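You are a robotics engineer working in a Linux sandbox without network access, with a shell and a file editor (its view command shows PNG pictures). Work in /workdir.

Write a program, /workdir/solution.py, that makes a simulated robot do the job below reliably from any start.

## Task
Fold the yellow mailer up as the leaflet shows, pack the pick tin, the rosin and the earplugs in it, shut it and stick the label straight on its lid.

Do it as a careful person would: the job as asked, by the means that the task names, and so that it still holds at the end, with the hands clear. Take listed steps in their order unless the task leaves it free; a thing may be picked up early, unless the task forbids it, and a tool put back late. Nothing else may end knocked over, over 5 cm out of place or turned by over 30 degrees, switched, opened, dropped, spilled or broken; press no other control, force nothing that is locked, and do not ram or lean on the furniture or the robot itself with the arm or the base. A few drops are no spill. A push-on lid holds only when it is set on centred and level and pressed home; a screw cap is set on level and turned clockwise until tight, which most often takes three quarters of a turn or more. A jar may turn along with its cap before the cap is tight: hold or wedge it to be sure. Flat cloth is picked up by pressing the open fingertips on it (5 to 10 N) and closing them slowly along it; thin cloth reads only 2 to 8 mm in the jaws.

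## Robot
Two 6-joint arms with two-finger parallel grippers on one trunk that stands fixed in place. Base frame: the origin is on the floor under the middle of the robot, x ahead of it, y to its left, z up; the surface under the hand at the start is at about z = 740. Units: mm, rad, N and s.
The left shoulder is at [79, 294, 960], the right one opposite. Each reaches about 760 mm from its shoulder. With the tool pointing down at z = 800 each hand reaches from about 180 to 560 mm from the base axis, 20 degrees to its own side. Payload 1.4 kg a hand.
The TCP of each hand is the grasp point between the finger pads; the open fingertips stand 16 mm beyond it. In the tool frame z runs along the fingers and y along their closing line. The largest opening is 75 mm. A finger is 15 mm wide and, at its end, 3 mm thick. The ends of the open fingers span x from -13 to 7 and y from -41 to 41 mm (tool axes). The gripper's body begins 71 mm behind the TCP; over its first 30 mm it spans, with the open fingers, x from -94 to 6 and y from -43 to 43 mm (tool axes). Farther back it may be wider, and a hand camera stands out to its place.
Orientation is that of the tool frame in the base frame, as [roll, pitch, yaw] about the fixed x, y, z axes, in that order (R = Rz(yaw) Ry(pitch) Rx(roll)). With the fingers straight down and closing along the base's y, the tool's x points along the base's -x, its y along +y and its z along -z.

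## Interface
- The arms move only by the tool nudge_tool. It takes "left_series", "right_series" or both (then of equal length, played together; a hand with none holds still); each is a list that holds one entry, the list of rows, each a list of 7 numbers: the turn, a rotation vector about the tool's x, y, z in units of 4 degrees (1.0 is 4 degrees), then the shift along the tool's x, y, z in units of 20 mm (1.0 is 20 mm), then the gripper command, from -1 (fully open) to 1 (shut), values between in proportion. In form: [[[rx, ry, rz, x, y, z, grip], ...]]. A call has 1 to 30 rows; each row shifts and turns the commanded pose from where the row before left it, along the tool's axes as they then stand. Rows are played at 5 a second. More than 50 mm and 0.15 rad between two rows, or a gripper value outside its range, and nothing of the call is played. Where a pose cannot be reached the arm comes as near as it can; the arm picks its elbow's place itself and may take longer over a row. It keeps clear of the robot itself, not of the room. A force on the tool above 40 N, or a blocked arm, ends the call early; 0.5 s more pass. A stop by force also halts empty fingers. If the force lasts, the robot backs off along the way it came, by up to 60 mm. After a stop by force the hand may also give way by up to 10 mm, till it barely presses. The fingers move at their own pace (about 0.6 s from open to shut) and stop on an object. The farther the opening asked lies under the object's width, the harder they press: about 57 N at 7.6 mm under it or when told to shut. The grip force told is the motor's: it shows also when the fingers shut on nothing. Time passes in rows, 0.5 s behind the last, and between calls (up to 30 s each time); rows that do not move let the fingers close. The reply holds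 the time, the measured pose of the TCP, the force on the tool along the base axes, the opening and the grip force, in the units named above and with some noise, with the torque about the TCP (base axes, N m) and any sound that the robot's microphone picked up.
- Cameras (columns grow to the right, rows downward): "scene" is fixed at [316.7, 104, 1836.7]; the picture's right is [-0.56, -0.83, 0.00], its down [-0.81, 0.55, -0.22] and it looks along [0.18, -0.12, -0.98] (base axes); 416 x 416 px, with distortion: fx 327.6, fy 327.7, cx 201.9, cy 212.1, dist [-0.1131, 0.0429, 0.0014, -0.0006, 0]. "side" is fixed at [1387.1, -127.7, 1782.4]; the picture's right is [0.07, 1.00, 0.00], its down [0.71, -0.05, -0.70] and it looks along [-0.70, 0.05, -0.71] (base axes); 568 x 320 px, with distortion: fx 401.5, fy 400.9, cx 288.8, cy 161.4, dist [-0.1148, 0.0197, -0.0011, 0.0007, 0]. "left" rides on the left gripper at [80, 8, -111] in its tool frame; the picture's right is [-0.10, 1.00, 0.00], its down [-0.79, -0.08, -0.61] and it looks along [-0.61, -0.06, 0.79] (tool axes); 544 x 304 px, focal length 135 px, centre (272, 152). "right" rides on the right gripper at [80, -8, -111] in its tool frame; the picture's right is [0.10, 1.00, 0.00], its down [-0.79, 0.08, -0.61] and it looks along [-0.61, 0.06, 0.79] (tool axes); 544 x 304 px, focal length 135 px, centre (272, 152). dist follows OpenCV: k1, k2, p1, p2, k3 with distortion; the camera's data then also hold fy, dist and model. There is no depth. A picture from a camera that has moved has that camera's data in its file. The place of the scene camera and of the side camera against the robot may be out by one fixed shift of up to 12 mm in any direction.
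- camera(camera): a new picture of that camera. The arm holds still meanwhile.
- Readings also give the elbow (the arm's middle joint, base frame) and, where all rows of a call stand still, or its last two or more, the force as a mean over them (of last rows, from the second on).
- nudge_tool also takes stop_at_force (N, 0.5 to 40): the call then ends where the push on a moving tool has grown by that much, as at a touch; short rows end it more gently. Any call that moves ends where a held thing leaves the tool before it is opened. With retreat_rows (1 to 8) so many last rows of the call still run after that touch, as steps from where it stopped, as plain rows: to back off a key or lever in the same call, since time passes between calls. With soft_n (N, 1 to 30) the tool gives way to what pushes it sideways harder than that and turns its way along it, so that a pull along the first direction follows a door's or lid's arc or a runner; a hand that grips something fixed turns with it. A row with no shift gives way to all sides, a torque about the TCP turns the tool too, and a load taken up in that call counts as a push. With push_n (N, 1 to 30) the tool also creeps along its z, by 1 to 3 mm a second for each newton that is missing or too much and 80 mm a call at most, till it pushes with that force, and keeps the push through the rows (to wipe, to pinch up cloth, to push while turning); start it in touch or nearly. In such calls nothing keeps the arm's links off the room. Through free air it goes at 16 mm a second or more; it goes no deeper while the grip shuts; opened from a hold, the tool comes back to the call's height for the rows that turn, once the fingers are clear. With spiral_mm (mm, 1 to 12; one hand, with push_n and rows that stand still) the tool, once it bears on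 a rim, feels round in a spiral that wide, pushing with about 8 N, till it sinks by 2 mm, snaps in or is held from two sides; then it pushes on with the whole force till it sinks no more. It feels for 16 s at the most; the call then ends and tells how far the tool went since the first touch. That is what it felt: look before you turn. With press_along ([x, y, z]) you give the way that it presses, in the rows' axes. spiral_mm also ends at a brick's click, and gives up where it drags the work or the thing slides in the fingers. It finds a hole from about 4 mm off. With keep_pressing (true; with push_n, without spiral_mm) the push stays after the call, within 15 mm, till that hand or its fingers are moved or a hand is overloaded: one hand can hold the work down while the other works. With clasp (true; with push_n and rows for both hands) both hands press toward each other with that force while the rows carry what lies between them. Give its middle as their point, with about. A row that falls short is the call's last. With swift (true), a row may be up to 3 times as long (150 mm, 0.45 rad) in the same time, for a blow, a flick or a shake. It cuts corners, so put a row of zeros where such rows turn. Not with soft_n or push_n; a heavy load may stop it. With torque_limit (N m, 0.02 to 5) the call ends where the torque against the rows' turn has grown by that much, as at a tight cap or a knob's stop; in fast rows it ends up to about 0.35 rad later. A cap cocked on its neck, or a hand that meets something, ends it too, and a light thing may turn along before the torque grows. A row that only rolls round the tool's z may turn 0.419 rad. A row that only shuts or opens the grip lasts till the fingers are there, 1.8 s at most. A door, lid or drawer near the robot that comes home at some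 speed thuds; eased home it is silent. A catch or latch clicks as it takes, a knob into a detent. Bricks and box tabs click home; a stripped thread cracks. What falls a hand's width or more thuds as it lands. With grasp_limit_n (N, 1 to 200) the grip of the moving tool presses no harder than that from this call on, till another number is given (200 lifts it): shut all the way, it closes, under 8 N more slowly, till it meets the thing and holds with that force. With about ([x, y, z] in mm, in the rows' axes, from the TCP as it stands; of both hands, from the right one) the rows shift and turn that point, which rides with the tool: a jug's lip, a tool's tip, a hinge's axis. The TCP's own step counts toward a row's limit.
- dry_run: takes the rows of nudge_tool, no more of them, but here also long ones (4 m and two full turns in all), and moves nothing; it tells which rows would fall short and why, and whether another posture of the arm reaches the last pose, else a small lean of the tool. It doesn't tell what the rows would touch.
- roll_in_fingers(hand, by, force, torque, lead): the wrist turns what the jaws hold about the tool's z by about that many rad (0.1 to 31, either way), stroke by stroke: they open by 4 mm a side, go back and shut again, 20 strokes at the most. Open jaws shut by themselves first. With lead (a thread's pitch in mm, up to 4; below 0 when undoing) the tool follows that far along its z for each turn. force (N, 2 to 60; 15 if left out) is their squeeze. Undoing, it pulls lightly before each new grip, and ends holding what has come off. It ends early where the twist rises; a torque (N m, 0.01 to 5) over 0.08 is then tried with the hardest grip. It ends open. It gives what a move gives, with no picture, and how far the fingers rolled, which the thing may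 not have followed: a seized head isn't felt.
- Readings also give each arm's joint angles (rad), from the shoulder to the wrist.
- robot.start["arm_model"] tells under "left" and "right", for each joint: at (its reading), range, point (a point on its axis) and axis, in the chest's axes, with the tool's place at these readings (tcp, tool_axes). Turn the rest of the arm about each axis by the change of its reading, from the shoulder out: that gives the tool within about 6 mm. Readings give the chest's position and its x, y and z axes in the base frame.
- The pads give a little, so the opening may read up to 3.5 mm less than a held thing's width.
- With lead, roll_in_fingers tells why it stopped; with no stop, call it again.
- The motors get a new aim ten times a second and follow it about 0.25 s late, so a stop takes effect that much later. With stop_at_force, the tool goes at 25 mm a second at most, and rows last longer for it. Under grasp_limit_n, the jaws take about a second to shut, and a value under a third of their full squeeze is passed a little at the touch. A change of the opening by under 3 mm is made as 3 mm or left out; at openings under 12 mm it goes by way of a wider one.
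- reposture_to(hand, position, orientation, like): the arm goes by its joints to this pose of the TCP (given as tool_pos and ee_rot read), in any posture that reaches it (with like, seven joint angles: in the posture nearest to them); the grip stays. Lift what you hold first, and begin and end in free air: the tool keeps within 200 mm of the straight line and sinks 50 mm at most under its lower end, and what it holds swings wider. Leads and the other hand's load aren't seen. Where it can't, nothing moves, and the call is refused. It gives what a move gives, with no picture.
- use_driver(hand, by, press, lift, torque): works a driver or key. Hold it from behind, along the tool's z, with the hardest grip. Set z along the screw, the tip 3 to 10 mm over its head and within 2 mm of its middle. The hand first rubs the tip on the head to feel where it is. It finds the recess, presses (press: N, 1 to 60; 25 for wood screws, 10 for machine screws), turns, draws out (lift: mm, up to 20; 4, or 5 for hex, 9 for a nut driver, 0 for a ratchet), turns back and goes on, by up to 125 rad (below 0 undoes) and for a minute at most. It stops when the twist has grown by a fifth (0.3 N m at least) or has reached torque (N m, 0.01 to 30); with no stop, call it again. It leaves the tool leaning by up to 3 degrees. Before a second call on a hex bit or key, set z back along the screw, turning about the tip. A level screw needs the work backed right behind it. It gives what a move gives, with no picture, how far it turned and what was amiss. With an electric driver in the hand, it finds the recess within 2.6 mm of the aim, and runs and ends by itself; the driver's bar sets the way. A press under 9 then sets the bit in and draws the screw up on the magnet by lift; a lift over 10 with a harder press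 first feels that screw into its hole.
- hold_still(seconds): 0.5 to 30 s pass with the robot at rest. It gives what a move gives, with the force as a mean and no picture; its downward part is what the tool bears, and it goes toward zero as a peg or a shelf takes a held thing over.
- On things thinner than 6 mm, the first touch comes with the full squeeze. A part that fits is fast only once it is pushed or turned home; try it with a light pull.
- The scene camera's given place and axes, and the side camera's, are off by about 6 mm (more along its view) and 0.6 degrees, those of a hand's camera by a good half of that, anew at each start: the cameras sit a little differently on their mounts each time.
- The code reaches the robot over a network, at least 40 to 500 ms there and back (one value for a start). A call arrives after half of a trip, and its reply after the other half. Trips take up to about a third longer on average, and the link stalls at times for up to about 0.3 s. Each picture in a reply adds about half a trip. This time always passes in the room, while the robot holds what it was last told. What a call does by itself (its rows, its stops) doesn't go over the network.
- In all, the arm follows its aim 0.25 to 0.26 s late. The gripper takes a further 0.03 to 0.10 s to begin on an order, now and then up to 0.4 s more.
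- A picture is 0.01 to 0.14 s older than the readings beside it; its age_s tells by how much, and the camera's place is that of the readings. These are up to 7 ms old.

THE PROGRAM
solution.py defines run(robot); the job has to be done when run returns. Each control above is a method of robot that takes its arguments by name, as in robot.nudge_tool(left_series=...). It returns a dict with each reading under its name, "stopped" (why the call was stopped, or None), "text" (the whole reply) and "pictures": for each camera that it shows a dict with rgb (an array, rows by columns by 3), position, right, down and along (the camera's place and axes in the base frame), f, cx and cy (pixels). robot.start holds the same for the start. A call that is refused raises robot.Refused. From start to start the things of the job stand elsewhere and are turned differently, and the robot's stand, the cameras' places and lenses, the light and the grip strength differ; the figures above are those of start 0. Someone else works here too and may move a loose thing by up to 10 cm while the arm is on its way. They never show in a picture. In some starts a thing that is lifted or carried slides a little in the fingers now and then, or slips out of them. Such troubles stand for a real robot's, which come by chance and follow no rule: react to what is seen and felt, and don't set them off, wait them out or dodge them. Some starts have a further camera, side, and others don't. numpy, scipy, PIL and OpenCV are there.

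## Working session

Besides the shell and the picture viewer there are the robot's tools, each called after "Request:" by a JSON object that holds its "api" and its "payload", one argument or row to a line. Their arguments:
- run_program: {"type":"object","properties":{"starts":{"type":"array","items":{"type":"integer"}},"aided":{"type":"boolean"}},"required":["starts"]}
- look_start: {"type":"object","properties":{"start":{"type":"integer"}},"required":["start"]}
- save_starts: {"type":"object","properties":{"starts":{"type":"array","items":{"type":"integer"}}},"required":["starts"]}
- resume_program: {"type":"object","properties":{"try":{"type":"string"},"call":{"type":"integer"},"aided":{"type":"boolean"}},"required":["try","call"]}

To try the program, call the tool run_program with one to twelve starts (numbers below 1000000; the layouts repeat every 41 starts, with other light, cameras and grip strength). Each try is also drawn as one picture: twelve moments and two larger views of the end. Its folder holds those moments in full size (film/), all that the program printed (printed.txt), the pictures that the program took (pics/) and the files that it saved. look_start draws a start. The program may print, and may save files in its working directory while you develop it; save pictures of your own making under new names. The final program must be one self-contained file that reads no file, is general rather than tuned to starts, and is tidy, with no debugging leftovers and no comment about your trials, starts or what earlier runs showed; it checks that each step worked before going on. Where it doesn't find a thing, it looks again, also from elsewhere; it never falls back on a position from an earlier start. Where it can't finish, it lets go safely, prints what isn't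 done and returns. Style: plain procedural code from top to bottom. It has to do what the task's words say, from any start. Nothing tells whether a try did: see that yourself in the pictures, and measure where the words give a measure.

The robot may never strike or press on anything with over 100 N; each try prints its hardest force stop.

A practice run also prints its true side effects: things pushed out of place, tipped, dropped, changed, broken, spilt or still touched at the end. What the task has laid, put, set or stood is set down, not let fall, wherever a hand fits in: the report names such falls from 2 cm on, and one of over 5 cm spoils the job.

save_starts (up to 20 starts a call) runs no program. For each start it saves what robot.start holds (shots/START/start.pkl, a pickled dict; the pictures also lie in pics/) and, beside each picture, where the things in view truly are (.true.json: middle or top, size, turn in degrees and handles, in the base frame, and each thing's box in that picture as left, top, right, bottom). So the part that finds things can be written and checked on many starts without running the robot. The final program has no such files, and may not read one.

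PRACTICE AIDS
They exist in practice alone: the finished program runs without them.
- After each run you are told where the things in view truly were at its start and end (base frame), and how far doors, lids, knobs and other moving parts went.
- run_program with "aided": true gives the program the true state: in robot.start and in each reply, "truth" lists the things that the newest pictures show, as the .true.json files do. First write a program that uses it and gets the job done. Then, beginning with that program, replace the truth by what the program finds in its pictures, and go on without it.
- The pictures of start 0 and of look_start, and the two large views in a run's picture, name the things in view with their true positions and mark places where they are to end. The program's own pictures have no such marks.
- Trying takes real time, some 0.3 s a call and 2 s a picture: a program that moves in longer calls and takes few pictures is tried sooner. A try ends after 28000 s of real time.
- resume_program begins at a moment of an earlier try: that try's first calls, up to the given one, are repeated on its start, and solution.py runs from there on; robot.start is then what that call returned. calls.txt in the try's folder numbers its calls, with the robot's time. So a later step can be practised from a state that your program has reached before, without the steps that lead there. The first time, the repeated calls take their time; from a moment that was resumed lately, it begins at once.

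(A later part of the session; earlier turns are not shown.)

```bash
cd /workdir; cat src/60_lid.py; cat src/90_run.py; cat dev2.py
```

```text
# ---------------------------------------------------------------- the lid

def tuck_grip(hand, lid, tuck, down=0, askew=22, spin=0):
    rot, shift = unfold({**S.mailer, 'lid': lid, 'tuck': tuck})['tuck']
    return Way(shift + rot @ (295, SIDE[hand] * 62, 0),
               rot @ rot_z(-SIDE[hand] * askew) @ hand_tool(hand, 0, 0, -90, spin), -down * UP)


def fold_wing(hand):
    """One hand steadies the lid by its tuck flap while the other bends a wing in."""
    def behind(angle, force=0):
        point, _, normal = on_arc(wing, 183, SIDE[hand] * 139, angle)
        rot = facing(hand, *(vec(-3, 6, -56) + vec(18, 15, -4) * np.clip(angle / 145, 0, 1)))
        return Way(point - 6 * normal, rot, force * normal)

    wing, other = hand + ' wing', OTHER[hand]
    grip = tuck_grip(other, S.mailer['lid'], S.mailer['tuck'])
    pinch(other, grip, 45)
    move(other, raised(grip, 0, down=4), rest=1)
    run_up = np.interp(S.mailer[wing], (-15, 0, 60), (22, 36, 26))
    bend_over(hand, wing, behind, 148 if S.mailer[wing] < 60 else 154, run_up)
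    move(other, grip, rest=1)
    set_jaws(other, 30, rest=2)
    move(other, backed_off(grip, 60), step=15)


def lid_tool(slant):
    return rot_z(S.mailer['yaw']) @ rot_y(-slant) @ hand_tool('left', -90, 48)


def astride_lid(lid, tuck, slant, jaws, down=4, off=CARD / 2):
    """Jaws round the fold between lid and tuck flap, the near fingertip on the flap."""
    point = on_panel('tuck', 294, 5, -off, {**S.mailer, 'lid': lid, 'tuck': tuck})
    return Way(point, lid_tool(slant), along(0.25 * down * (slant < 8), 0, -down), TIP + (5, -jaws / 2, 0), jaws)


def far_on_lid(lid, slant, jaws, down=3):
    """The far fingertip on the lid."""
    point = on_panel('lid', 203, 5, -CARD / 2, {**S.mailer, 'lid': lid})
    return Way(point, lid_tool(slant), -down * UP, TIP + (5, jaws / 2, 0), jaws)


def leave_lid(why):
    """Open the jaws and lift them off the lid, which springs back."""
    take_over('left')
    set_jaws('left', OPEN)
    S.mailer.update(lid=28, tuck=55)
    move('left', raised(where('left'), 100), step=8)
    raise Mishap(why)


def check_tuck(least):
    """See where the lid is, and from the near fingertip how far the flap is folded.
    The two hands' cameras differ by some millimetres, so only more than that counts as a shift of the box."""
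    before = S.mailer['x']
    glance('right', 'lid')
    S.mailer['x'] -= np.clip(S.mailer['x'] - before, -8, 8)
    rot, shift = unfold(S.mailer)['lid']
    outward, _, inward = (where('left', TIP + (5, -opening('left') / 2, 0)).point - shift) @ rot - (248.3, 0, 0)
    S.mailer['tuck'] = np.degrees(np.arctan2(inward, outward)) + 2
    if S.mailer['tuck'] < min(least, 162 - S.mailer['lid']) or np.hypot(inward, outward) < 20:
        leave_lid('the tuck flap has slipped')


def hand_tuck_over(lid):
    """The right hand bends the tuck flap down, and the left one takes it over."""
    def grip(lid, tuck, down=4):
        return tuck_grip('right', lid, tuck, down, 12, 180)._replace(force=along(0.2 * down, 0, -down))

    start = S.mailer['lid'], S.mailer['tuck']
    pinch('right', grip(*start, 0), 45 if start[1] < 30 else 32)
    follow('right', [grip(*angles) for angles in between(start, (lid, 95), parts=6)] + [grip(lid, 95)] * 2, along(1, 0))
    S.mailer.update(lid=lid, tuck=92)
    glance('left')
    travel('left', astride_lid(lid, 92, 0, OPEN, 0, off=35), OPEN, rest=1)
    move('left', astride_lid(lid, 92, 0, OPEN, 0, off=10), step=6, rest=1)
    settle('left', 3)
    move('left', astride_lid(lid, 92, 0, OPEN, 3), astride_lid(lid, 92, 0, 55), step=4, rest=2)
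    snap('left')
    move('right', grip(lid, 92, 0), jaws=18, rest=3)
    clear_of_wing = grip(lid, 92, 0)._replace(point=grip(lid, 92, 0).point + along(-20, 0, -4))
    move('right', clear_of_wing, backed_off(clear_of_wing, 60), step=10)
    travel('right', lookout('right'), OPEN)


def fold_tuck():
    """Close the jaws until the flap is folded far enough to go into the box, and no further: it has to
    spring out again to hold the lid. Gives the flap's angle and the jaws' opening that were last aimed at."""
    lid, extra = S.mailer['lid'], 0
    for tuck, jaws in ((95, 55), (101, 55), (107, 50), (110, 48), (114, 46), (116, 44)):
        extra = follow('left', [astride_lid(lid, tuck, 0, jaws, 5)], along(1, 0), extra)
        if tuck > 105:
            S.mailer['tuck'] = 116
            check_tuck(tuck - 12)
            if S.mailer['tuck'] > 116:
                break
    return tuck, jaws


def swing_lid(upright, tuck, jaws):
    """Take the lid down until the folded flap's edge is in the box."""
    move('left', *[astride_lid(lid, tuck, slant, jaws, down) for lid, tuck, slant, down in
                   between((S.mailer['lid'], tuck, 0, 5), (upright + 58, 116, 29, 3.7), parts=14)], step=10, rest=1)
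    extra = 0
    for lids in ((63, 66, 66), (66, 68), (68, 70)):
        extra = follow('left', [astride_lid(upright + lid, 116, 34, jaws, 3.3) for lid in lids], UP, extra)
        S.mailer['lid'] = upright + 65
        check_tuck(105)
        if S.mailer['lid'] > upright + 56:
            return
    if S.mailer['lid'] < upright + 52:
        leave_lid('the lid does not go down')


def press_lid():
    hold('left', spot(-35, 0, TOP), facing('left', -75, 30), 14)
    wait(8)
    let_go('left')


def shut_lid():
    """Swing the lid with its folded flap into the box, let the flap spring out and press the lid down."""
    if S.mailer['lid'] > 70:
        return press_lid()
    if S.mailer['tuck'] > 20:
        observe('lid', 'tuck')
    upright = 90 - S.mailer['back']
    hand_tuck_over(np.clip(S.mailer['lid'], upright + 10, upright + 18))
    tuck, jaws = fold_tuck()
    swing_lid(upright, tuck, jaws)
    move('left', *[far_on_lid(upright + lid, *values)
                   for lid, *values in between((66, 34, jaws), (68, 10, 55), (72, 5, 74))], step=10, rest=2)
    snap('right')
    move('left', *[far_on_lid(upright + lid, 5, 74) for lid in range(76, 91, 3)], far_on_lid(upright + 90, 5, 74, 12),
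         step=10, rest=2)
    wait(8)
    move('left', far_on_lid(upright + 90, 5, 74, 0), far_on_lid(upright + 30, 5, 74, 0), step=15)
    S.mailer.update({'back': 89, 'front': 89, 'lid': 91, 'tuck': 96, 'left wing': 91, 'right wing': 91})


# ---------------------------------------------------------------- the job

def prepare():
    survey()
    seek_label()
    S.work = np.clip(S.mailer['x'], 345, 385), max(corners_of(S.things['feeder'])[:, 1].max() + 330, 0)
    attempt('drawing back', lambda: travel('right', home('right')))
    del S.things['unseen']
    make_room()
    observe()


def raise_walls():
    for wall in ('back', 'front'):
        achieve(f'raising the {wall} wall', lambda: S.mailer[wall] > 70, lambda: raise_wall(wall),
                wall, f'{RAISING[wall][0]} {wall} ear', 'left wing', tries=5)


def fold_ears():
    for wall, hand in itertools.product(('back', 'front'), HANDS):
        ear = f'{hand} {wall} ear'
        achieve(f'folding in the {ear}', lambda: S.mailer[ear] > 72, lambda: fold_ear(hand, wall), ear, wall)
    for wall in ('back', 'front'):
        achieve(f'straightening the {wall} wall', lambda: S.mailer[wall] > 79, lambda: straighten(wall), wall,
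                tries=2, needed=False)


def fold_sides():
    for hand in HANDS:
        clicks = S.clicks
        achieve(f'folding the {hand} side', lambda: S.clicks > clicks and S.mailer[hand + ' outer'] > 72,
                lambda: fold_side(hand), hand + ' outer', hand + ' inner', tries=8)
        S.latched.append(hand)
        S.mailer.update({f'{hand} {name}': 90 for name in ('outer', 'rim', 'inner')})


def pack_items():
    put_at(385, 10, 0, within=(25, 6))
    for name in PACKED:
        achieve(f'packing the {name}', lambda: lies_in_box(name), lambda: pack(name), tries=6)
        achieve(f'putting the {name} right', lambda: name not in S.fallen, lambda: put_right(name),
                tries=2, needed=False)


def shut_box():
    put_at(388, 10, 2, within=(25, 7))
    for hand in HANDS:
        wing = hand + ' wing'
        achieve(f'folding the {wing}', lambda: S.mailer[wing] > 82, lambda: fold_wing(hand), wing)
    achieve('shutting the lid', lambda: S.mailer['lid'] > 81, shut_lid, 'lid', tries=6)


def label_box():
    achieve('sticking the label on', label_on_lid, stick_label, 'lid', tries=3)
    achieve('rubbing the label down', lambda: S.rubbed and label_on_lid(), rub_label, 'lid', tries=2)
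    achieve('pressing the lid home', lambda: S.mailer['lid'] > 85, press_lid, 'lid', tries=3)


def put_back():
    """Lay whatever is in the hands down where it was taken from, and draw back."""
    for hand, arm in S.arm.items():
        with contextlib.suppress(Mishap):
            if arm.load:
                take_over(hand)
                travel(hand, raised(arm.source, 50))
                move(hand, arm.source, step=6, rest=1)
                arm.load = []
    withdraw()


STEPS = prepare, raise_walls, fold_ears, fold_sides, pack_items, shut_box, label_box


def run(robot):
    begin(robot)
    for number, step in enumerate(STEPS):
        try:
            step()
        except (GiveUp, Mishap, robot.Refused) as trouble:
            undone = ', '.join(later.__name__.replace('_', ' ') for later in STEPS[number:])
            print(f'Stopped: {trouble}. Not done: {undone}.')
            put_back()
            return
exec(open('/workdir/lib.py').read())
import traceback,os,copy
D=SimpleNamespace(trace=[],n=0,log=[],truth={},t0=time.time(),tag='',off=None,stage=0,cheat=True,k=0)
SHORT=lambda t:t.replace('yellow mailer ','')
class Wrap:
    def __init__(s,r): s._r=r; s.start=r.start; s.Refused=r.Refused
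    def __getattr__(s,k):
        f=getattr(s._r,k)
        def g(**a):
            r=f(**a); D.n+=1
            for t in r.get('truth') or []: D.truth[SHORT(t['name'])]=dict(t,n=D.n)
            if k=='camera':
                D.log.append(dict(n=D.n,cam=a['camera'],pic=r['pictures'][a['camera']],reading={x:y for x,y in S.reading.items() if x not in('pictures','truth','text')},truth=copy.deepcopy(D.truth),arm=copy.deepcopy(S.arm),mailer=dict(getattr(S,'mailer',{})),things=dict(S.things),tag=D.tag,by=sys._getframe(2).f_code.co_name,off=D.off))
            elif k!='dry_run':
                try: D.trace.append(dict(n=D.n,t=r['time'],st=stack(),m=true_mailer() if D.off else None,fresh=[SHORT(t['name']) for t in r.get('truth') or []],tilt=D.truth.get('yellow mailer',{}).get('tilt'),z=D.truth.get('yellow mailer',{}).get('centre',[0,0,0])[2],model=dict(getattr(S,'mailer',{})),things={x:D.truth[x] for x in (*ITEMS,'label') if x in D.truth},
                    **{h:dict(q=np.array(r[h+'_joint angles'])[JOINTS]+S.arm[h].offset,goal=S.arm[h].goal,want=S.arm[h].force,f=r.get(h+'_mean force',r[h+'_contact_force']),o=r[h+'_opening'],g=r[h+'_grip_force']) for h in HANDS}))
                except Exception as e: P('trace',repr(e))
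                odd=[l[:150] for l in r['text'].split('\n') if l and not l.startswith(('left_','right_','time','chest','stops so','stopped in','left joints','right joints','truth'))]
                if odd or (r['stopped'] and 'held thing' not in r['stopped']): P('  !',D.n,stack(),(r['stopped'] or '')[:90],odd)
            return r
        return g
def stack():
    return '>'.join(f'{f.name}:{f.lineno}' for f in traceback.extract_stack() if '/src/' in f.filename and f.filename.split('/')[-1][:2] not in('10','90') and f.name not in('achieve',))
def P(*a):
    print(*[np.round(x,1).tolist() if isinstance(x,(np.ndarray,float)) else x for x in a],file=D.f); D.f.flush()
def mark(name):
    pickle.dump(({k:v for k,v in S.__dict__.items() if k!='robot'},D.n,D.truth,D.off,D.stage),open(f'mark_{D.n}.pkl','wb')); P(f'== {D.n} t{S.reading["time"]:.0f} r{time.time()-D.t0:.0f}',name)
def tname(k):
    if k in('front','back'): return k+' wall'
    if k in('lid','tuck'): return k.replace('tuck','tuck flap')
    return k.replace('outer','outer wall').replace('inner','inner wall').replace('rim','wall top').replace('wing','lid wing')
def to_cal(p,off=None):
    c0,c1,a=off or D.off; p=vec(*p); return np.r_[c1+(rot_z(a)@np.r_[p[:2]-c0,0])[:2],p[2:]]
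def true_mailer(truth=None,off=None,base=None):
    truth=truth or D.truth; m=dict(base or S.mailer)
    for k in CREASES:
        v=truth.get(tname(k),{}).get('now')
        if v is not None: m[k]=v
    t=truth['yellow mailer']; c,yaw=vec(*t['centre']),t['yaw']+90; l=truth.get('lid')
    if l and l.get('n',0)>t.get('n',0) and l['now']>60:
        a=l['axis']; yaw=np.degrees(np.arctan2(a[0],-a[1])); c=vec(*l['pivot'])-rot_z(yaw)@(59+74*cos(m['back']),0,0)
    p=to_cal(c,off); m.update(x=p[0],y=p[1],yaw=wrap(yaw+(off or D.off)[2])); return m
AB=lambda k:''.join(w[0] for w in k.split()).upper() if ' ' in k else k
def state(m,ks=None): return f"({m['x']:.0f},{m['y']:.0f},{m['yaw']:.1f}) "+' '.join(f'{AB(k)}{m[k]:.0f}' for k in (ks or CREASES) if ks or abs(m[k])>6)
def thing_error(name,box):
    t=D.truth.get(name)
    return '' if not t else f"{name} {np.round(box.middle[:2]).tolist()} yaw {box.yaw:.0f} err {np.round(box.middle[:2]-to_cal(t['centre'])[:2],1).tolist()} {wrap(box.yaw-t['yaw']-D.off[2]-90*(name=='label'),180):.1f}"
_survey,_observe,_achieve,_seek,_put_at,_agreement,_lies=survey,observe,achieve,seek,put_at,agreement,lies_in_box
def agreement(v,m): D.q=getattr(D,'q',[])+[round(_agreement(v,m),2)]; return D.q[-1]
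def lies_in_box(name):
    r=_lies(name)
    if not D.off or name not in D.truth: return r
    m=true_mailer(); p=rot_z(-m['yaw'])@(to_cal(D.truth[name]['centre'])-(m['x'],m['y'],TABLE)); t=abs(p[0])<40 and abs(p[1])<80 and p[2]<50
    if t or r: P('   in box',name,p,'tilt',D.truth[name].get('tilt'),'seen',r)
    return t if D.cheat else r
def survey():
    _survey(); t=D.truth.get('yellow mailer')
    if t: D.off=(vec(*t['centre'][:2]),mailer_pose()[:2],wrap(S.mailer['yaw']-t['yaw']-90)); P('cal',mailer_pose(),'off',D.off[1]-D.off[0],D.off[2])
    mark('surveyed')
def observe(*ks):
    expected=dict(S.mailer); D.tag=','.join(ks); D.q=[]; r=None
    try: _observe(*ks)
    except GiveUp:
        if not(D.cheat and D.off): raise
    D.tag=''
    if D.off:
        m=true_mailer(base=expected); bad=' '.join(f'{AB(k)}{S.mailer[k]-m[k]:+.0f}' for k in m if abs(S.mailer[k]-m[k])>(2.5 if k in'xy' else 1.5 if k=='yaw' else 6))
        P('   T',state(m),'tilt%s'%D.truth['yellow mailer'].get('tilt') if D.truth['yellow mailer'].get('tilt') else '','|',*D.q,bad)
        if D.cheat: S.mailer=m
    else: P('   V',state(S.mailer),*D.q)
    return r
def seek(name,*a):
    b=_seek(name,*a)
    if D.off and (name=='label' or D.stage>0 or name not in D.__dict__): P('   saw',thing_error(name,b)); D.__dict__[name]=1
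    return b
def achieve(what,is_done,step,*a,**k):
    def marked(): mark(what); step()
    return _achieve(what,is_done,marked,*a,**k)
def print(*a,file=None,_p=print,**k):
    if file is None and hasattr(D,'f'): _p('  MSG',*a,file=D.f); D.f.flush()
    _p(*a,file=file,**k)
def where_things():
    m=true_mailer(); out=[]
    for k in (*ITEMS,'label'):
        t=D.truth.get(k)
        if t: out.append(f"{k} {np.round(rot_z(-m['yaw'])@(to_cal(t['centre'])-(m['x'],m['y'],TABLE))).tolist()} yaw {wrap(t['yaw']+D.off[2]+90*(k=='label')-m['yaw'],180):.1f} tilt {t.get('tilt')}")
    P('   '+'; '.join(out))
def full(res=None,cheat=True,upto=99,then=None):
    def run(robot):
        D.f=open('out.txt','w'); D.cheat=cheat
        if res:
            for r,c in res:
                z=pickle.load(open(f'/workdir/runs/{r}/mark_{c}.pkl','rb'))
                if abs(z[0]['reading']['time']-robot.start['time'])<3 and np.allclose(z[0]['reading']['left_joint angles'],robot.start['left_joint angles'],atol=.01): break
            else: raise Exception('no mark')
            st,D.n,D.truth,D.off,D.stage=z; S.rubbed=False; S.__dict__.update(st); S.fallen=set(getattr(S,'fallen',())); [a.__dict__.setdefault('astray',True) for a in S.arm.values()]; S.robot=Wrap(robot); P('resumed',r,c)
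        else:
            begin(Wrap(robot))
            for t in robot.start.get('truth') or []: D.truth[SHORT(t['name'])]=dict(t,n=0)
        try:
            if then: then()
            else:
                for D.stage in range(D.stage,min(upto,len(STEPS))):
                    if D.stage: mark('stage '+STEPS[D.stage].__name__)
                    STEPS[D.stage]()
                    if D.off and D.stage>=4: where_things()
        except Exception as e: P('FAILED',repr(e),'>'.join(f'{f.name}:{f.lineno}' for f in traceback.extract_tb(e.__traceback__)[1:])); put_back()
        finally:
            pickle.dump(D.log,open('log.pkl','wb')); pickle.dump((D.trace,S.arm),open('trace.pkl','wb')); P('end call',D.n,'t',round(S.reading['time']),'real',round(time.time()-D.t0),'cpu',round(time.process_time()))
    return run
def load_mark(run,call):
    st,D.n,D.truth,D.off,D.stage=pickle.load(open(rundir(run)+f'/mark_{call}.pkl','rb')); S.__dict__.update(st)
def gaps(h,q):
    c,r=balls_at(h,q); c=c[0]; o,ro=balls_at(OTHER[h],S.arm[OTHER[h]].goal); g={'arm':(cdist(c,o[0])-ro).min(1)-r,'card':card_distance(c,S.mailer)-r,'table':c[:,2]-TABLE-r}
    g.update({k:box_distance(c,b)-r for k,b in S.things.items()}); return {k:(round(v.min()),int(v.argmin()),np.round(c[v.argmin()]).tolist()) for k,v in g.items() if v.min()<30}
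```

```bash
cd /workdir; cat src/10_motion.py
```

```text
"""Fold the mailer, pack it, shut it and label it.

Lengths are in mm, forces in N, angles of poses and creases in degrees.
"""
import contextlib
import itertools
import re
from collections import namedtuple
from types import SimpleNamespace

import cv2
import numpy as np
from scipy.ndimage import map_coordinates
from scipy.sparse.csgraph import dijkstra
from scipy.spatial.distance import cdist
from scipy.spatial.transform import Rotation

HANDS = ('left', 'right')
SIDE = {'left': 1, 'right': -1}
OTHER = {'left': 'right', 'right': 'left'}
TABLE = 740.0
UP = np.array([0.0, 0.0, 1.0])

S = SimpleNamespace()  # the robot and all that is known so far


class Mishap(Exception):
    """A move did not go as planned; its step may be tried again."""


class OutOfReach(Mishap):
    """The robot came only as near to a pose as it could."""


class GiveUp(Exception):
    """A step of the job cannot be done."""


# ---------------------------------------------------------------- geometry

def turn(axis, rad):
    x, y, z = axis
    k = np.array([[0, -z, y], [z, 0, -x], [-y, x, 0]])
    return np.eye(3) + np.sin(rad) * k + (1 - np.cos(rad)) * k @ k


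def rot_x(deg):
    return turn((1, 0, 0), np.radians(deg))


def rot_y(deg):
    return turn((0, 1, 0), np.radians(deg))


def rot_z(deg):
    return turn((0, 0, 1), np.radians(deg))


def from_vector(vector):
    size = np.linalg.norm(vector)
    return turn(vector / size, size) if size > 1e-12 else np.eye(3)


def to_vector(rot):
    return Rotation.from_matrix(rot).as_rotvec()


def vec(*values):
    return np.array(values, float)


def unit(vector):
    return vector / np.linalg.norm(vector, axis=-1, keepdims=True).clip(1e-9)


def limited(vector, size):
    return unit(vector) * min(np.linalg.norm(vector), size)


def cos(deg):
    return np.cos(np.radians(deg))


def sin(deg):
    return np.sin(np.radians(deg))


def wrap(deg, period=360):
    return (deg + period / 2) % period - period / 2


def between(*keys, parts=5):
    return [values for start, end in zip(keys, keys[1:]) for values in np.linspace(start, end, parts + 1)[1:]]


def tool(yaw=0, tilt=0, roll=0, spin=0):
    """Tool pointing down, its fingers tilted ahead and rolled to the left, all turned by yaw."""
    return rot_z(yaw) @ rot_x(roll) @ rot_y(-tilt) @ np.diag([-1.0, 1, -1]) @ rot_z(spin)


# ---------------------------------------------------------------- arms

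JOINTS = [0, 1, 3, 4, 5, 6]                         # the readings that belong to real joints
ELBOW, STRAIGHT = 2, 0.3                            # the elbow's joint, and its angle just short of a straight arm
STIFFNESS = vec(80, 80, 80, 10, 10, 10)             # N m / rad
STICTION = vec(4.5, 14, 11, 7, 7.5, 7) / 1000       # rad by which a joint trails its aim
TIP = vec(0, 0, 14)                                 # end of the shut fingers in the tool frame
EYE, GAZE = vec(80, 0, -111), vec(-0.61, 0, 0.79)   # place and axis of the hand's camera in the tool frame
OPEN, SHUT = 75, 0
SLACK = 15                                          # degrees that the tool may be off where a joint is at its end
POSTURES = vec(0.5, 0.7, 1.4, 0.7, 1.57, 1.2), vec(0.5, 0.7, 1.4, 0.7, 1.57, -1.2)

Way = namedtuple('Way', 'point rot force tip jaws', defaults=((0, 0, 0), TIP, None))
Box = namedtuple('Box', 'middle yaw size')
STAND = Box(vec(0, 0, 825), 0, (320, 900, 50))      # the plate that carries the arms
UNSEEN = Box(vec(500, 0, TABLE), 0, (700, 1400, 120))   # kept clear of until it is known what stands there


def read_arm(hand):
    model = S.reading['arm_model'][hand]
    chest = np.array(S.reading['chest position'])
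    return SimpleNamespace(
        at=np.array(model['at'])[JOINTS], limits=np.array(model['range'])[JOINTS],
        points=np.array(model['point'])[JOINTS] + chest, axes=unit(np.array(model['axis'])[JOINTS]),
        tcp=np.array(model['tcp']) + chest, rot=Rotation.from_matrix(np.array(model['tool_axes']).T).as_matrix(),
        aim=read_pose(hand), astray=False, offset=np.zeros(6), mount=np.zeros(6),
        opening=OPEN, load=[], source=None, holding=None)


def forward(hand, q):
    """Place, orientation and Jacobian of the TCP."""
    arm = S.arm[hand]
    rot, shift, points, axes = np.eye(3), np.zeros(3), [], []
    for point, axis, angle in zip(arm.points, arm.axes, q - arm.at):
        points.append(rot @ point + shift)
        axes.append(rot @ axis)
        rot = rot @ turn(axis, angle)
        shift = points[-1] - rot @ point
    tcp = rot @ arm.tcp + shift
    return tcp, rot @ arm.rot, np.vstack([np.cross(axes, tcp - points).T, np.transpose(axes)])


def joint_range(hand):
    arm = S.arm[hand]
    low, high = (arm.limits + arm.offset[:, None] + [0.03, -0.03]).T
    low[ELBOW] = max(low[ELBOW], STRAIGHT)
    return low, high


def clear_of_stand(way):
    """The way with the tool leaning ahead as far as its camera needs to keep off the robot's stand."""
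    lever = way.rot @ (EYE - way.tip)
    eye = way.point + lever
    lack = STAND.size[0] / 2 + 47 - max(0, eye[2] - 885) - eye[0]
    return way._replace(rot=rot_y(np.degrees(max(lack, 0) / max(lever[2], 60))) @ way.rot)


def joints_for(hand, way, near=None, slack=SLACK):
    """Joint angles that put the tip at its point, with the tool turned as asked or at most slack degrees
    otherwise; None where there are none."""
    low, high = joint_range(hand)
    way, best = clear_of_stand(way), (slack, None)
    for q in (S.arm[hand].goal if near is None else near, *POSTURES):
        for count in range(40):
            tcp, rot, jacobian = forward(hand, q)
            miss, twist = way.point - tcp - rot @ way.tip, to_vector(way.rot @ rot.T)
            weight, damping = (200, 25) if count < 8 else (25, 500)
            jacobian = np.vstack([jacobian[:3] + np.cross(jacobian[3:].T, rot @ way.tip).T, weight * jacobian[3:]])
            for _ in range(2):
                change = np.linalg.solve(jacobian.T @ jacobian + damping * np.eye(6),
                                         jacobian.T @ np.r_[miss, weight * twist])
                jacobian[:, ((q <= low) & (change < 0)) | ((q >= high) & (change > 0))] = 0
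            if np.abs(change).max() < 2e-4 and (count > 8 or np.linalg.norm(twist) < 1e-3):
                break
            q = np.clip(q + change * min(1, 0.4 / np.abs(change).max()), low, high)
        askew = np.degrees(np.linalg.norm(twist))
        if np.linalg.norm(miss) < 1.5 and askew < best[0]:
            best = askew, q
            if near is not None or askew < 1:
                break
    return best[1]


def read_joints(hand):
    return np.array(S.reading[hand + '_joint angles'])[JOINTS]


def read_pose(hand):
    return (np.array(S.reading[hand + '_tool_pos']),
            Rotation.from_euler('xyz', S.reading[hand + '_ee_rot']).as_matrix())


def where(hand, tip=TIP):
    """Where a point of the tool really is, and how the tool is turned."""
    tcp, rot, _ = forward(hand, read_joints(hand) + S.arm[hand].offset)
    return Way(tcp + rot @ tip, rot, tip=tip)


def lag(hand):
    """The way from the fingertips to where they are meant to be."""
    tcp, rot, _ = forward(hand, S.arm[hand].goal)
    return tcp + rot @ TIP - where(hand).point


def felt(hand):
    return np.array(S.reading.get(hand + '_mean force', S.reading[hand + '_contact_force']))


def opening(hand):
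    return S.reading[hand + '_opening']


def take_over(hand):
    """Plan on from where the arm has come to rest."""
    arm = S.arm[hand]
    arm.goal, arm.force, arm.drift = read_joints(hand) + arm.offset, np.zeros(3), np.zeros(6)


def motor_aim(hand, motors):
    arm = S.arm[hand]
    return *forward(hand, np.clip(motors, *(arm.limits + [0.005, -0.005]).T))[:2], arm.opening


def aim_for(hand, q, force, tip):
    """The pose to command so that the soft arm rests at q while its tip pushes with this force."""
    arm = S.arm[hand]
    arm.drift = np.clip(arm.drift + (q - arm.goal) / 0.004, -1, 1)
    arm.goal, arm.force = q, force
    _, rot, jacobian = forward(hand, q)
    torque = (jacobian[:3].T @ force + jacobian[3:].T @ np.cross(rot @ tip, force)) / 1000
    motors = q - arm.offset + torque / STIFFNESS + arm.drift * STICTION
    return motor_aim(hand, motors)


def plan(hand, ways, step):
    """Aims that lead the tip along straight lines through these ways."""
    arm, aims = S.arm[hand], []
    for way in ways:
        arm.opening = arm.opening if way.jaws is None else way.jaws
        tcp, rot, _ = forward(hand, arm.goal)
        point, force, twist = tcp + rot @ way.tip, arm.force, to_vector(rot.T @ way.rot)
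        rows = np.linalg.norm([way.point - point, twist, way.force - force], axis=1) / (step, 0.1, 4)
        rows = max(1, int(np.ceil(rows.max() - 0.02)))
        for share in np.arange(1, rows + 1) / rows:
            partway = Way(point + share * (way.point - point), rot @ from_vector(share * twist), tip=way.tip)
            q = joints_for(hand, partway, arm.goal)
            if q is None or np.abs(q - arm.goal).max() > 0.7:
                take_over(hand)
                raise Mishap(f'the {hand} hand cannot reach {np.round(partway.point)}')
            aims.append(aim_for(hand, q, force + share * (way.force - force), way.tip))
    return aims


def in_steps(hand, aims):
    """These aims, with more in between where a row cannot go that far."""
    steps, (start, axes) = [], S.arm[hand].aim
    for tcp, rot, jaws in aims:
        twist = to_vector(axes.T @ rot)
        parts = int(max(np.linalg.norm(tcp - start) / 49, np.linalg.norm(twist) / 0.147)) + 1
        steps += [(start + share * (tcp - start), axes @ from_vector(share * twist), jaws)
                  for share in np.arange(1, parts + 1) / parts]
        start, axes = tcp, rot
    return steps


def row_to(hand, tcp, rot, jaws):
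    (start, axes), S.arm[hand].aim = S.arm[hand].aim, (tcp, rot)
    return [*(np.degrees(to_vector(axes.T @ rot)) / 4).tolist(), *(axes.T @ (tcp - start) / 20).tolist(),
            float(1 - 2 * jaws / OPEN)]


def play(aims, rest=0, **options):
    """Play the aims of one or both hands. Any stop takes the aims of both hands away,
    so a hand that holds something down is given its own back."""
    moving, trouble = list(aims), None
    while any(aims.values()) or rest:
        aims = {hand: in_steps(hand, aims[hand]) for hand in aims}
        count, rest = max(map(len, aims.values())) + rest, 0
        for hand, steps in aims.items():
            steps += (steps[-1:] or [(*S.arm[hand].aim, S.arm[hand].opening)]) * (count - len(steps))
        S.reading = S.robot.nudge_tool(**options, **{hand + '_series': [[row_to(hand, *aim) for aim in steps[:30]]]
                                                     for hand, steps in aims.items()})
        S.clicks += S.reading['text'].count('click')
        stop = S.reading['stopped']
        lost = re.search(r'row (\d+).*held thing left', stop or '')
        aims = {hand: steps[int(lost[1]) - 1 if lost else 30:] for hand, steps in aims.items()}
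        if stop:
            for hand in HANDS:
                aims.setdefault(hand, [] if trouble else [(*S.arm[hand].aim, S.arm[hand].opening)])
                S.arm[hand].aim, S.arm[hand].astray = read_pose(hand), True
        if not lost and (stop or 'out of reach' in S.reading['text']):
            for hand in HANDS if trouble else moving:
                S.arm[hand].aim, S.arm[hand].astray = read_pose(hand), True
                take_over(hand)
            aims = {hand: aims[hand] for hand in aims if not trouble and hand not in moving}
            trouble, options = Mishap(stop) if stop else OutOfReach('a pose was out of reach'), {}
    if trouble:
        raise trouble


def renew_aim(hand):
    """Rows are steps from the robot's own aim, which a stop leaves only roughly known. In free air it is set anew."""
    tcp, rot = S.arm[hand].aim
    with contextlib.suppress(S.robot.Refused):
        S.reading = S.robot.reposture_to(hand=hand, position=tcp.tolist(), like=S.reading[hand + '_joint angles'],
                                         orientation=Rotation.from_matrix(rot).as_euler('xyz').tolist())
        S.arm[hand].astray = bool(S.reading['stopped'])


def move(hand, *ways, step=30, rest=0, jaws=None, **options):
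    """Lead the tip along straight lines, by step mm a row."""
    if jaws is not None:
        S.arm[hand].opening = jaws
    play({hand: plan(hand, ways, step)}, rest, **options)


def settle(hand, within=1.5):
    """Take up what the joints' friction has left of the last move."""
    arm = S.arm[hand]
    for _ in range(3):
        miss = arm.goal - arm.offset - read_joints(hand)
        if np.linalg.norm(forward(hand, arm.goal)[0] - where(hand, np.zeros(3)).point) < within:
            return
        off = np.abs(miss) > 0.002
        onward = arm.drift * miss > 0
        drift = np.where(onward, arm.drift + miss / STICTION, 0.9 * np.sign(miss))
        arm.drift = np.where(off, drift, 0).clip(-2.5, 2.5)
        play({hand: [motor_aim(hand, arm.goal - arm.offset + arm.drift * STICTION)]}, rest=1)


def follow(hand, ways, across, extra=0):
    """Take the ways one by one; while a load keeps the tip off its place along the direction across, push harder.
    Gives the extra force that it has come to."""
    for way in ways:
        move(hand, way._replace(force=way.force + extra * across), step=10, rest=1)
        extra = np.clip(extra + (way.point - where(hand, way.tip).point) @ across / 9, -3, 3)
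    return extra


def set_jaws(hand, width, rest=3, **options):
    S.arm[hand].opening = width
    with contextlib.suppress(OutOfReach):
        play({hand: []}, rest, **options)


def wait(seconds):
    S.reading = S.robot.hold_still(seconds=seconds)


def begin(robot):
    S.robot, S.reading = robot, robot.start
    S.arm = {hand: read_arm(hand) for hand in HANDS}
    S.things, S.mailer = {'stand': STAND, 'unseen': UNSEEN}, flat_mailer(*UNSEEN.middle[:2], 0)
    S.clicks, S.latched, S.fallen, S.rubbed = 0, [], set(), False
    for hand in HANDS:
        take_over(hand)
```

```bash
cd /workdir; cat src/38_observe.py src/25_paths.py; diff -r v/src_102 src
```

```text
# ---------------------------------------------------------------- looking at the work

LOOKOUTS = (0, 215, 160, -10, 20), (-60, 240, 190, -25, 5), (20, 260, 200, -15, 10)   # x, y, z, yaw, tilt

# Places to look down from; together they cover the table on either side of the mailer.
ITEM_SEARCH = [(380, 290), (260, 320), (520, 300), (400, 430), (400, 170), (280, 170), (560, 160)]
LABEL_SEARCH = [(380, -420), (380, -300), (330, -520), (480, -450)]


def lookout(hand, number=0):
    x, y, z, *angles = LOOKOUTS[number]
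    point = vec(np.clip(S.mailer['x'], 345, 430) + x, S.mailer['y'] + SIDE[hand] * y, TABLE + z)
    return Way(point, hand_tool(hand, *angles))


def loose_creases():
    """The creases that have been bent and that no latched side wall holds."""
    held = ('front', 'back', *S.latched) if S.latched else ()
    return [name for name in CREASES if S.mailer[name] > 10 and name.split()[0] not in held and 'rim' not in name]


def observe(*changed):
    """Look at the mailer with both hands; changed names the creases that may be far from what is expected.
    As long as the views do not bear out what is made of them, look from elsewhere too."""
    S.views, best = [], (0, None)
    for number in range(len(LOOKOUTS)):
        for hand in HANDS:
            attempt('looking', lambda: travel(hand, lookout(hand, number), None if S.arm[hand].load else OPEN, rest=1))
        S.views += [snap(hand) for hand in HANDS]
        snap('scene')
        mailer = track(S.views, S.mailer, list(dict.fromkeys([*changed, *loose_creases() * (number > 0)])))
        best = max(best, (agreement(S.views, mailer), mailer), key=lambda pair: pair[0])
        if best[0] > 0.6:
            break
    if best[0] < 0.4:
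        raise GiveUp('the mailer is not to be seen as it should be')
    S.mailer = best[1]


def glance(hand, *changed):
    """Follow the mailer with one picture from a hand that waits beside it."""
    views = [snap(hand)]
    mailer = track(views, S.mailer, changed)
    if agreement(views, mailer) > 0.5:
        S.mailer.update({name: mailer[name] for name in ('x', 'y', 'yaw', *changed)})


def seek(name, places, floor=TABLE):
    """Find a thing, looking down from one of these places after the other and then from right above it."""
    def look_down(x, y, within):
        above = np.clip(x, 230, 520)
        rot = hand_tool(hand, 0, np.clip((above - 400) / 6, -15, 20))
        ways = [Way(vec(above, y + SIDE[hand] * aside, floor), rot, tip=TIP + (15, 0, 110))
                for aside in range(0, 161, 40)]
        view = look(hand, first_roomy(hand, ways))
        return find_label(view) if name == 'label' else find_item(view, name, vec(x, y, floor), within)

    hand = 'right' if name == 'label' else 'left'
    for place in places:
        with contextlib.suppress(Mishap):
            box, exact = look_down(*place, 220)
            if box and (not exact or np.hypot(*(box.middle[:2] - place)) > 50):
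                box, exact = look_down(*box.middle[:2], 60)
            if exact:
                return box
    raise GiveUp(f'no view shows the {name}')


def seek_item(name):
    known = [S.things.pop(name).middle[:2]] if name in S.things else []
    S.things[name] = seek(name, known + ITEM_SEARCH)
    return S.things[name]


def seek_label():
    known = [S.label.middle[:2]] if hasattr(S, 'label') else []
    S.label = seek('label', known + LABEL_SEARCH, TABLE + LABEL_HEIGHT)
    middle = S.label.middle + rot_z(S.label.yaw) @ (38, 0, -LABEL_HEIGHT / 2)
    S.things.update(feeder=Box(middle, S.label.yaw, FEEDER), label=S.label)


# ---------------------------------------------------------------- ways through free air

FINGER = [(0, 2, 10, 6), (-8, 3, -2, 9), (-2, 5, -18, 9), (-20, 4, -14, 9), (-34, 6, -28, 10), (-6, 9, -38, 13),
          (-50, 9, -42, 12), (-28, 12, -52, 15), (-2, 13, -58, 14), (-68, 12, -56, 14), (-88, 13, -62, 13)]
RAIL = [(x, y, -82, 16) for x in (-82, -56, -32, -6) for y in (-37, -12, 12, 37)]
MOTORS = [(-44, 0, -112, 34), (-44, 0, -140, 34), (-44, 0, -168, 34)]
CAMERA = [(82, 0, -112, 22), (52, 0, -120, 12), (28, 0, -122, 12), (2, 0, -122, 14)]


def arm_balls(hand):
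    """Balls that fill an arm's shape: for each joint, the centres and radii of those that it carries."""
    arm = S.arm[hand]
    shoulder, elbow, wrist, hinge = arm.points[1:5]
    knee = wrist + 0.97 * turn(arm.axes[3], 0.24) @ (elbow - wrist)
    fingers = [(x, side * (y + arm.opening / 2), z, radius) for x, y, z, radius in FINGER for side in (1, -1)]
    balls = np.array(fingers + RAIL + MOTORS + CAMERA + arm.load, float)
    return {1: (np.linspace(shoulder, elbow, 7), np.full(7, 44)), 2: (np.linspace(knee, wrist, 8), np.full(8, 38)),
            3: (np.array([hinge + 30 * arm.axes[4], (wrist + hinge) / 2]), np.full(2, 38)),
            5: (arm.tcp + balls[:, :3] @ arm.rot.T, balls[:, 3])}


def balls_at(hand, postures):
    """The balls' centres for each of these postures, and their radii."""
    arm, balls = S.arm[hand], arm_balls(hand)
    rot, shift, centres = np.eye(3)[None], np.zeros((1, 3)), []
    for joint, angles in enumerate((np.atleast_2d(postures) - arm.at).T):
        pivot = rot @ arm.points[joint] + shift
        rot = rot @ Rotation.from_rotvec(np.outer(angles, arm.axes[joint])).as_matrix()
        shift = pivot - rot @ arm.points[joint]
        if joint in balls:
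            centres.append(balls[joint][0] @ rot.transpose(0, 2, 1) + shift[:, None])
    return np.concatenate(centres, axis=1), np.concatenate([radii for _, radii in balls.values()])


def card_distance(points, mailer, skip=()):
    """How far the points are from the mailer; 80 stands for more."""
    distance = np.full(points.shape[:-1], 80.0)
    for name, (rot, shift) in unfold(mailer).items():
        local, corners = (points - shift) @ rot, np.array(PANELS[name].outline, float)
        near = np.linalg.norm(local - local.clip((*corners.min(axis=0), 0), (*corners.max(axis=0), 0)), axis=-1) < 80
        if name not in skip and near.any():
            sides, offsets = np.roll(corners, -1, axis=0) - corners, local[near][:, None, :2] - corners
            cross = sides[:, 0] * offsets[..., 1] - sides[:, 1] * offsets[..., 0]
            shares = ((offsets * sides).sum(axis=-1) / (sides ** 2).sum(axis=-1)).clip(0, 1)
            beside = np.linalg.norm(offsets - shares[..., None] * sides, axis=-1).min(axis=1)
            beside[(cross >= 0).all(axis=1) | (cross <= 0).all(axis=1)] = 0
            distance[near] = np.minimum(distance[near], np.hypot(beside, local[near][:, 2]) - CARD / 2)
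    return distance


def box_distance(points, box):
    local = (points - box.middle) @ rot_z(box.yaw)
    return np.linalg.norm((np.abs(local) - np.array(box.size) / 2).clip(0), axis=-1)


def room(hand, postures, skip=()):
    """For each posture, how far the arm keeps from all around it that is not named in skip."""
    centres, radii = balls_at(hand, postures)
    others, sizes = balls_at(OTHER[hand], S.arm[OTHER[hand]].goal)
    gaps = [(cdist(centres.reshape(-1, 3), others[0]) - sizes).min(axis=1).reshape(centres.shape[:2]),
            card_distance(centres, S.mailer, skip), centres[..., 2] - TABLE + 100 * ('table' in skip)]
    gaps += [box_distance(centres, box) for name, box in S.things.items() if name not in skip]
    return (np.min(gaps, axis=0) - radii).min(axis=1)


def stations(start, end, step):
    return np.linspace(start, end, int(np.linalg.norm((end - start) * vec(1.3, 1, 1, 1, 1, 1)) / step) + 2)


def route(hand, end):
    """The postures of a short way to the end that keeps clear of everything."""
    arm, chance = S.arm[hand], np.random.default_rng(1)
    ends = np.array([arm.goal, end])
    tight, places = room(hand, ends), balls_at(hand, ends)[0]

    def is_clear(postures, margin):
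        away = np.linalg.norm(balls_at(hand, postures)[0][:, None] - places, axis=-1).mean(axis=-1)
        return room(hand, postures) > np.minimum(margin, (tight - 2 + away * margin / 150).min(axis=1))

    if is_clear(stations(*ends, 0.04), 25).all():
        return [end]
    nodes = [*ends, joints_for(hand, home(hand))]
    for posture in ends:
        tcp, rot, _ = forward(hand, posture)
        for back, up, out in itertools.product((0, 50, 110), (0, 50, 120), (0, 100)):
            point = tcp + rot @ TIP - back * rot[:, 2] + (0, SIDE[hand] * out, up)
            nodes.append(joints_for(hand, Way(point, rot), posture))
    nodes = np.array([node for node in nodes if node is not None])
    for margin in (25, 18, 12, 6):
        blend = chance.random((50, 1))
        more = blend * chance.choice(nodes, 50) + (1 - blend) * chance.choice(nodes, 50)
        more += chance.normal(0, 0.2, more.shape)
        usable = np.vstack([nodes[2:], more.clip(*joint_range(hand))])
        usable = np.vstack([ends, usable[is_clear(usable, margin)]])
        lengths, tried = cdist(usable, usable) + 0.3, set()
        for _ in range(400):
            before, path = dijkstra(lengths, indices=1, return_predecessors=True)[1], [0]
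            while before[path[-1]] >= 0:
                path.append(before[path[-1]])
            if path[-1] != 1:
                break
            legs = [leg for leg in zip(path, path[1:]) if leg not in tried]
            if not legs:
                return usable[path[1:]]
            leg = min(legs, key=min)
            tried.add(leg)
            if not is_clear(stations(*usable[list(leg)], 0.04), margin).all():
                lengths[leg] = lengths[leg[::-1]] = 0
    raise Mishap(f'the {hand} hand finds no free way')


def travel(hand, way, jaws=None, rest=0):
    """Go round all that is in the way; the jaws take their opening on the way."""
    def go():
        aims = []
        for posture in route(hand, end):
            aims += aims[-1:] + [aim_for(hand, q, np.zeros(3), TIP) for q in stations(arm.goal, posture, 0.12)[1:]]
        play({hand: aims}, rest)

    arm, end = S.arm[hand], joints_for(hand, way)
    if end is None:
        raise Mishap(f'the {hand} hand cannot reach {np.round(way.point)}')
    if jaws is not None:
        arm.opening = jaws
    try:
        go()
    except OutOfReach:
        go()
    if arm.astray:
        renew_aim(hand)
diff -r v/src_102/10_motion.py src/10_motion.py
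103a104
> ELBOW, STRAIGHT = 2, 0.3                            # the elbow's joint, and its angle just short of a straight arm
144c145,147
<     return (arm.limits + arm.offset[:, None] + [0.03, -0.03]).T
---
>     low, high = (arm.limits + arm.offset[:, None] + [0.03, -0.03]).T
>     low[ELBOW] = max(low[ELBOW], STRAIGHT)
>     return low, high
diff -r v/src_102/40_fold.py src/40_fold.py
74c74
<         for margin in (15, 8, 3):
---
>         for margin, back in ((15, 35), (8, 35), (3, 35), (0, 0)):
77c77
<                     move(hand, raised(backed_off(where(hand), 35), 20), step=10)
---
>                     move(hand, raised(backed_off(where(hand), back), 20), step=10)
diff -r v/src_102/50_pack.py src/50_pack.py
18c18,20
<         if all(q is not None for q in postures) and room(hand, postures, ('table', *ITEMS)).min() > 5:
---
>         if any(q is None or slack == 2 and q[ELBOW] < STRAIGHT + 0.2 for q in postures):
>             continue
>         if room(hand, postures, ('table', *ITEMS)).min() > 5:
55c57
<         push_item(name, lanes[name], row)
---
>         attempt(f'moving the {name} aside', lambda: push_item(name, lanes[name], row))
123,124c125,127
<     """Lower an item into the box and move it up to the back wall, so that the tuck flap has room in front."""
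<     end = place._replace(point=place.point + along(9, 0))
---
>     """Lower an item into the box and move it toward the back wall, so that the tuck flap has room in front.
>     The long tin has to come right up to the wall, even if it has slid in the fingers."""
>     end = place._replace(point=place.point + along(17 if name == 'pick tin' else 9, 0))
diff -r v/src_102/60_lid.py src/60_lid.py
55c55,57
<     """See where the lid is, and from the near fingertip how far the flap is folded."""
---
>     """See where the lid is, and from the near fingertip how far the flap is folded.
>     The two hands' cameras differ by some millimetres, so only more than that counts as a shift of the box."""
>     before = S.mailer['x']
56a59
>     S.mailer['x'] -= np.clip(S.mailer['x'] - before, -8, 8)
79,80c82,84
<     move('right', grip(lid, 92, 0), jaws=22, rest=3)
<     move('right', backed_off(grip(lid, 92, 0), 60), step=12)
---
>     move('right', grip(lid, 92, 0), jaws=18, rest=3)
>     clear_of_wing = grip(lid, 92, 0)._replace(point=grip(lid, 92, 0).point + along(-20, 0, -4))
>     move('right', clear_of_wing, backed_off(clear_of_wing, 60), step=10)
86c90
<     spring out again to hold the lid. Gives the jaws' opening."""
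---
>     spring out again to hold the lid. Gives the flap's angle and the jaws' opening that were last aimed at."""
95c99
<     return jaws
---
>     return tuck, jaws
98c102
< def swing_lid(upright, jaws):
---
> def swing_lid(upright, tuck, jaws):
100,101c104,105
<     move('left', *[astride_lid(lid, 116, slant, jaws, down) for lid, slant, down in
<                    between((S.mailer['lid'], 0, 5), (upright + 58, 29, 2), parts=14)], step=10, rest=1)
---
>     move('left', *[astride_lid(lid, tuck, slant, jaws, down) for lid, tuck, slant, down in
>                    between((S.mailer['lid'], tuck, 0, 5), (upright + 58, 116, 29, 3.7), parts=14)], step=10, rest=1)
104c108
<         extra = follow('left', [astride_lid(upright + lid, 116, 34, jaws, 2) for lid in lids], UP, extra)
---
>         extra = follow('left', [astride_lid(upright + lid, 116, 34, jaws, 3.3) for lid in lids], UP, extra)
127,128c131,132
<     jaws = fold_tuck()
<     swing_lid(upright, jaws)
---
>     tuck, jaws = fold_tuck()
>     swing_lid(upright, tuck, jaws)
diff -r v/src_102/90_run.py src/90_run.py
9c9
<     travel('right', home('right'))
---
>     attempt('drawing back', lambda: travel('right', home('right')))
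```

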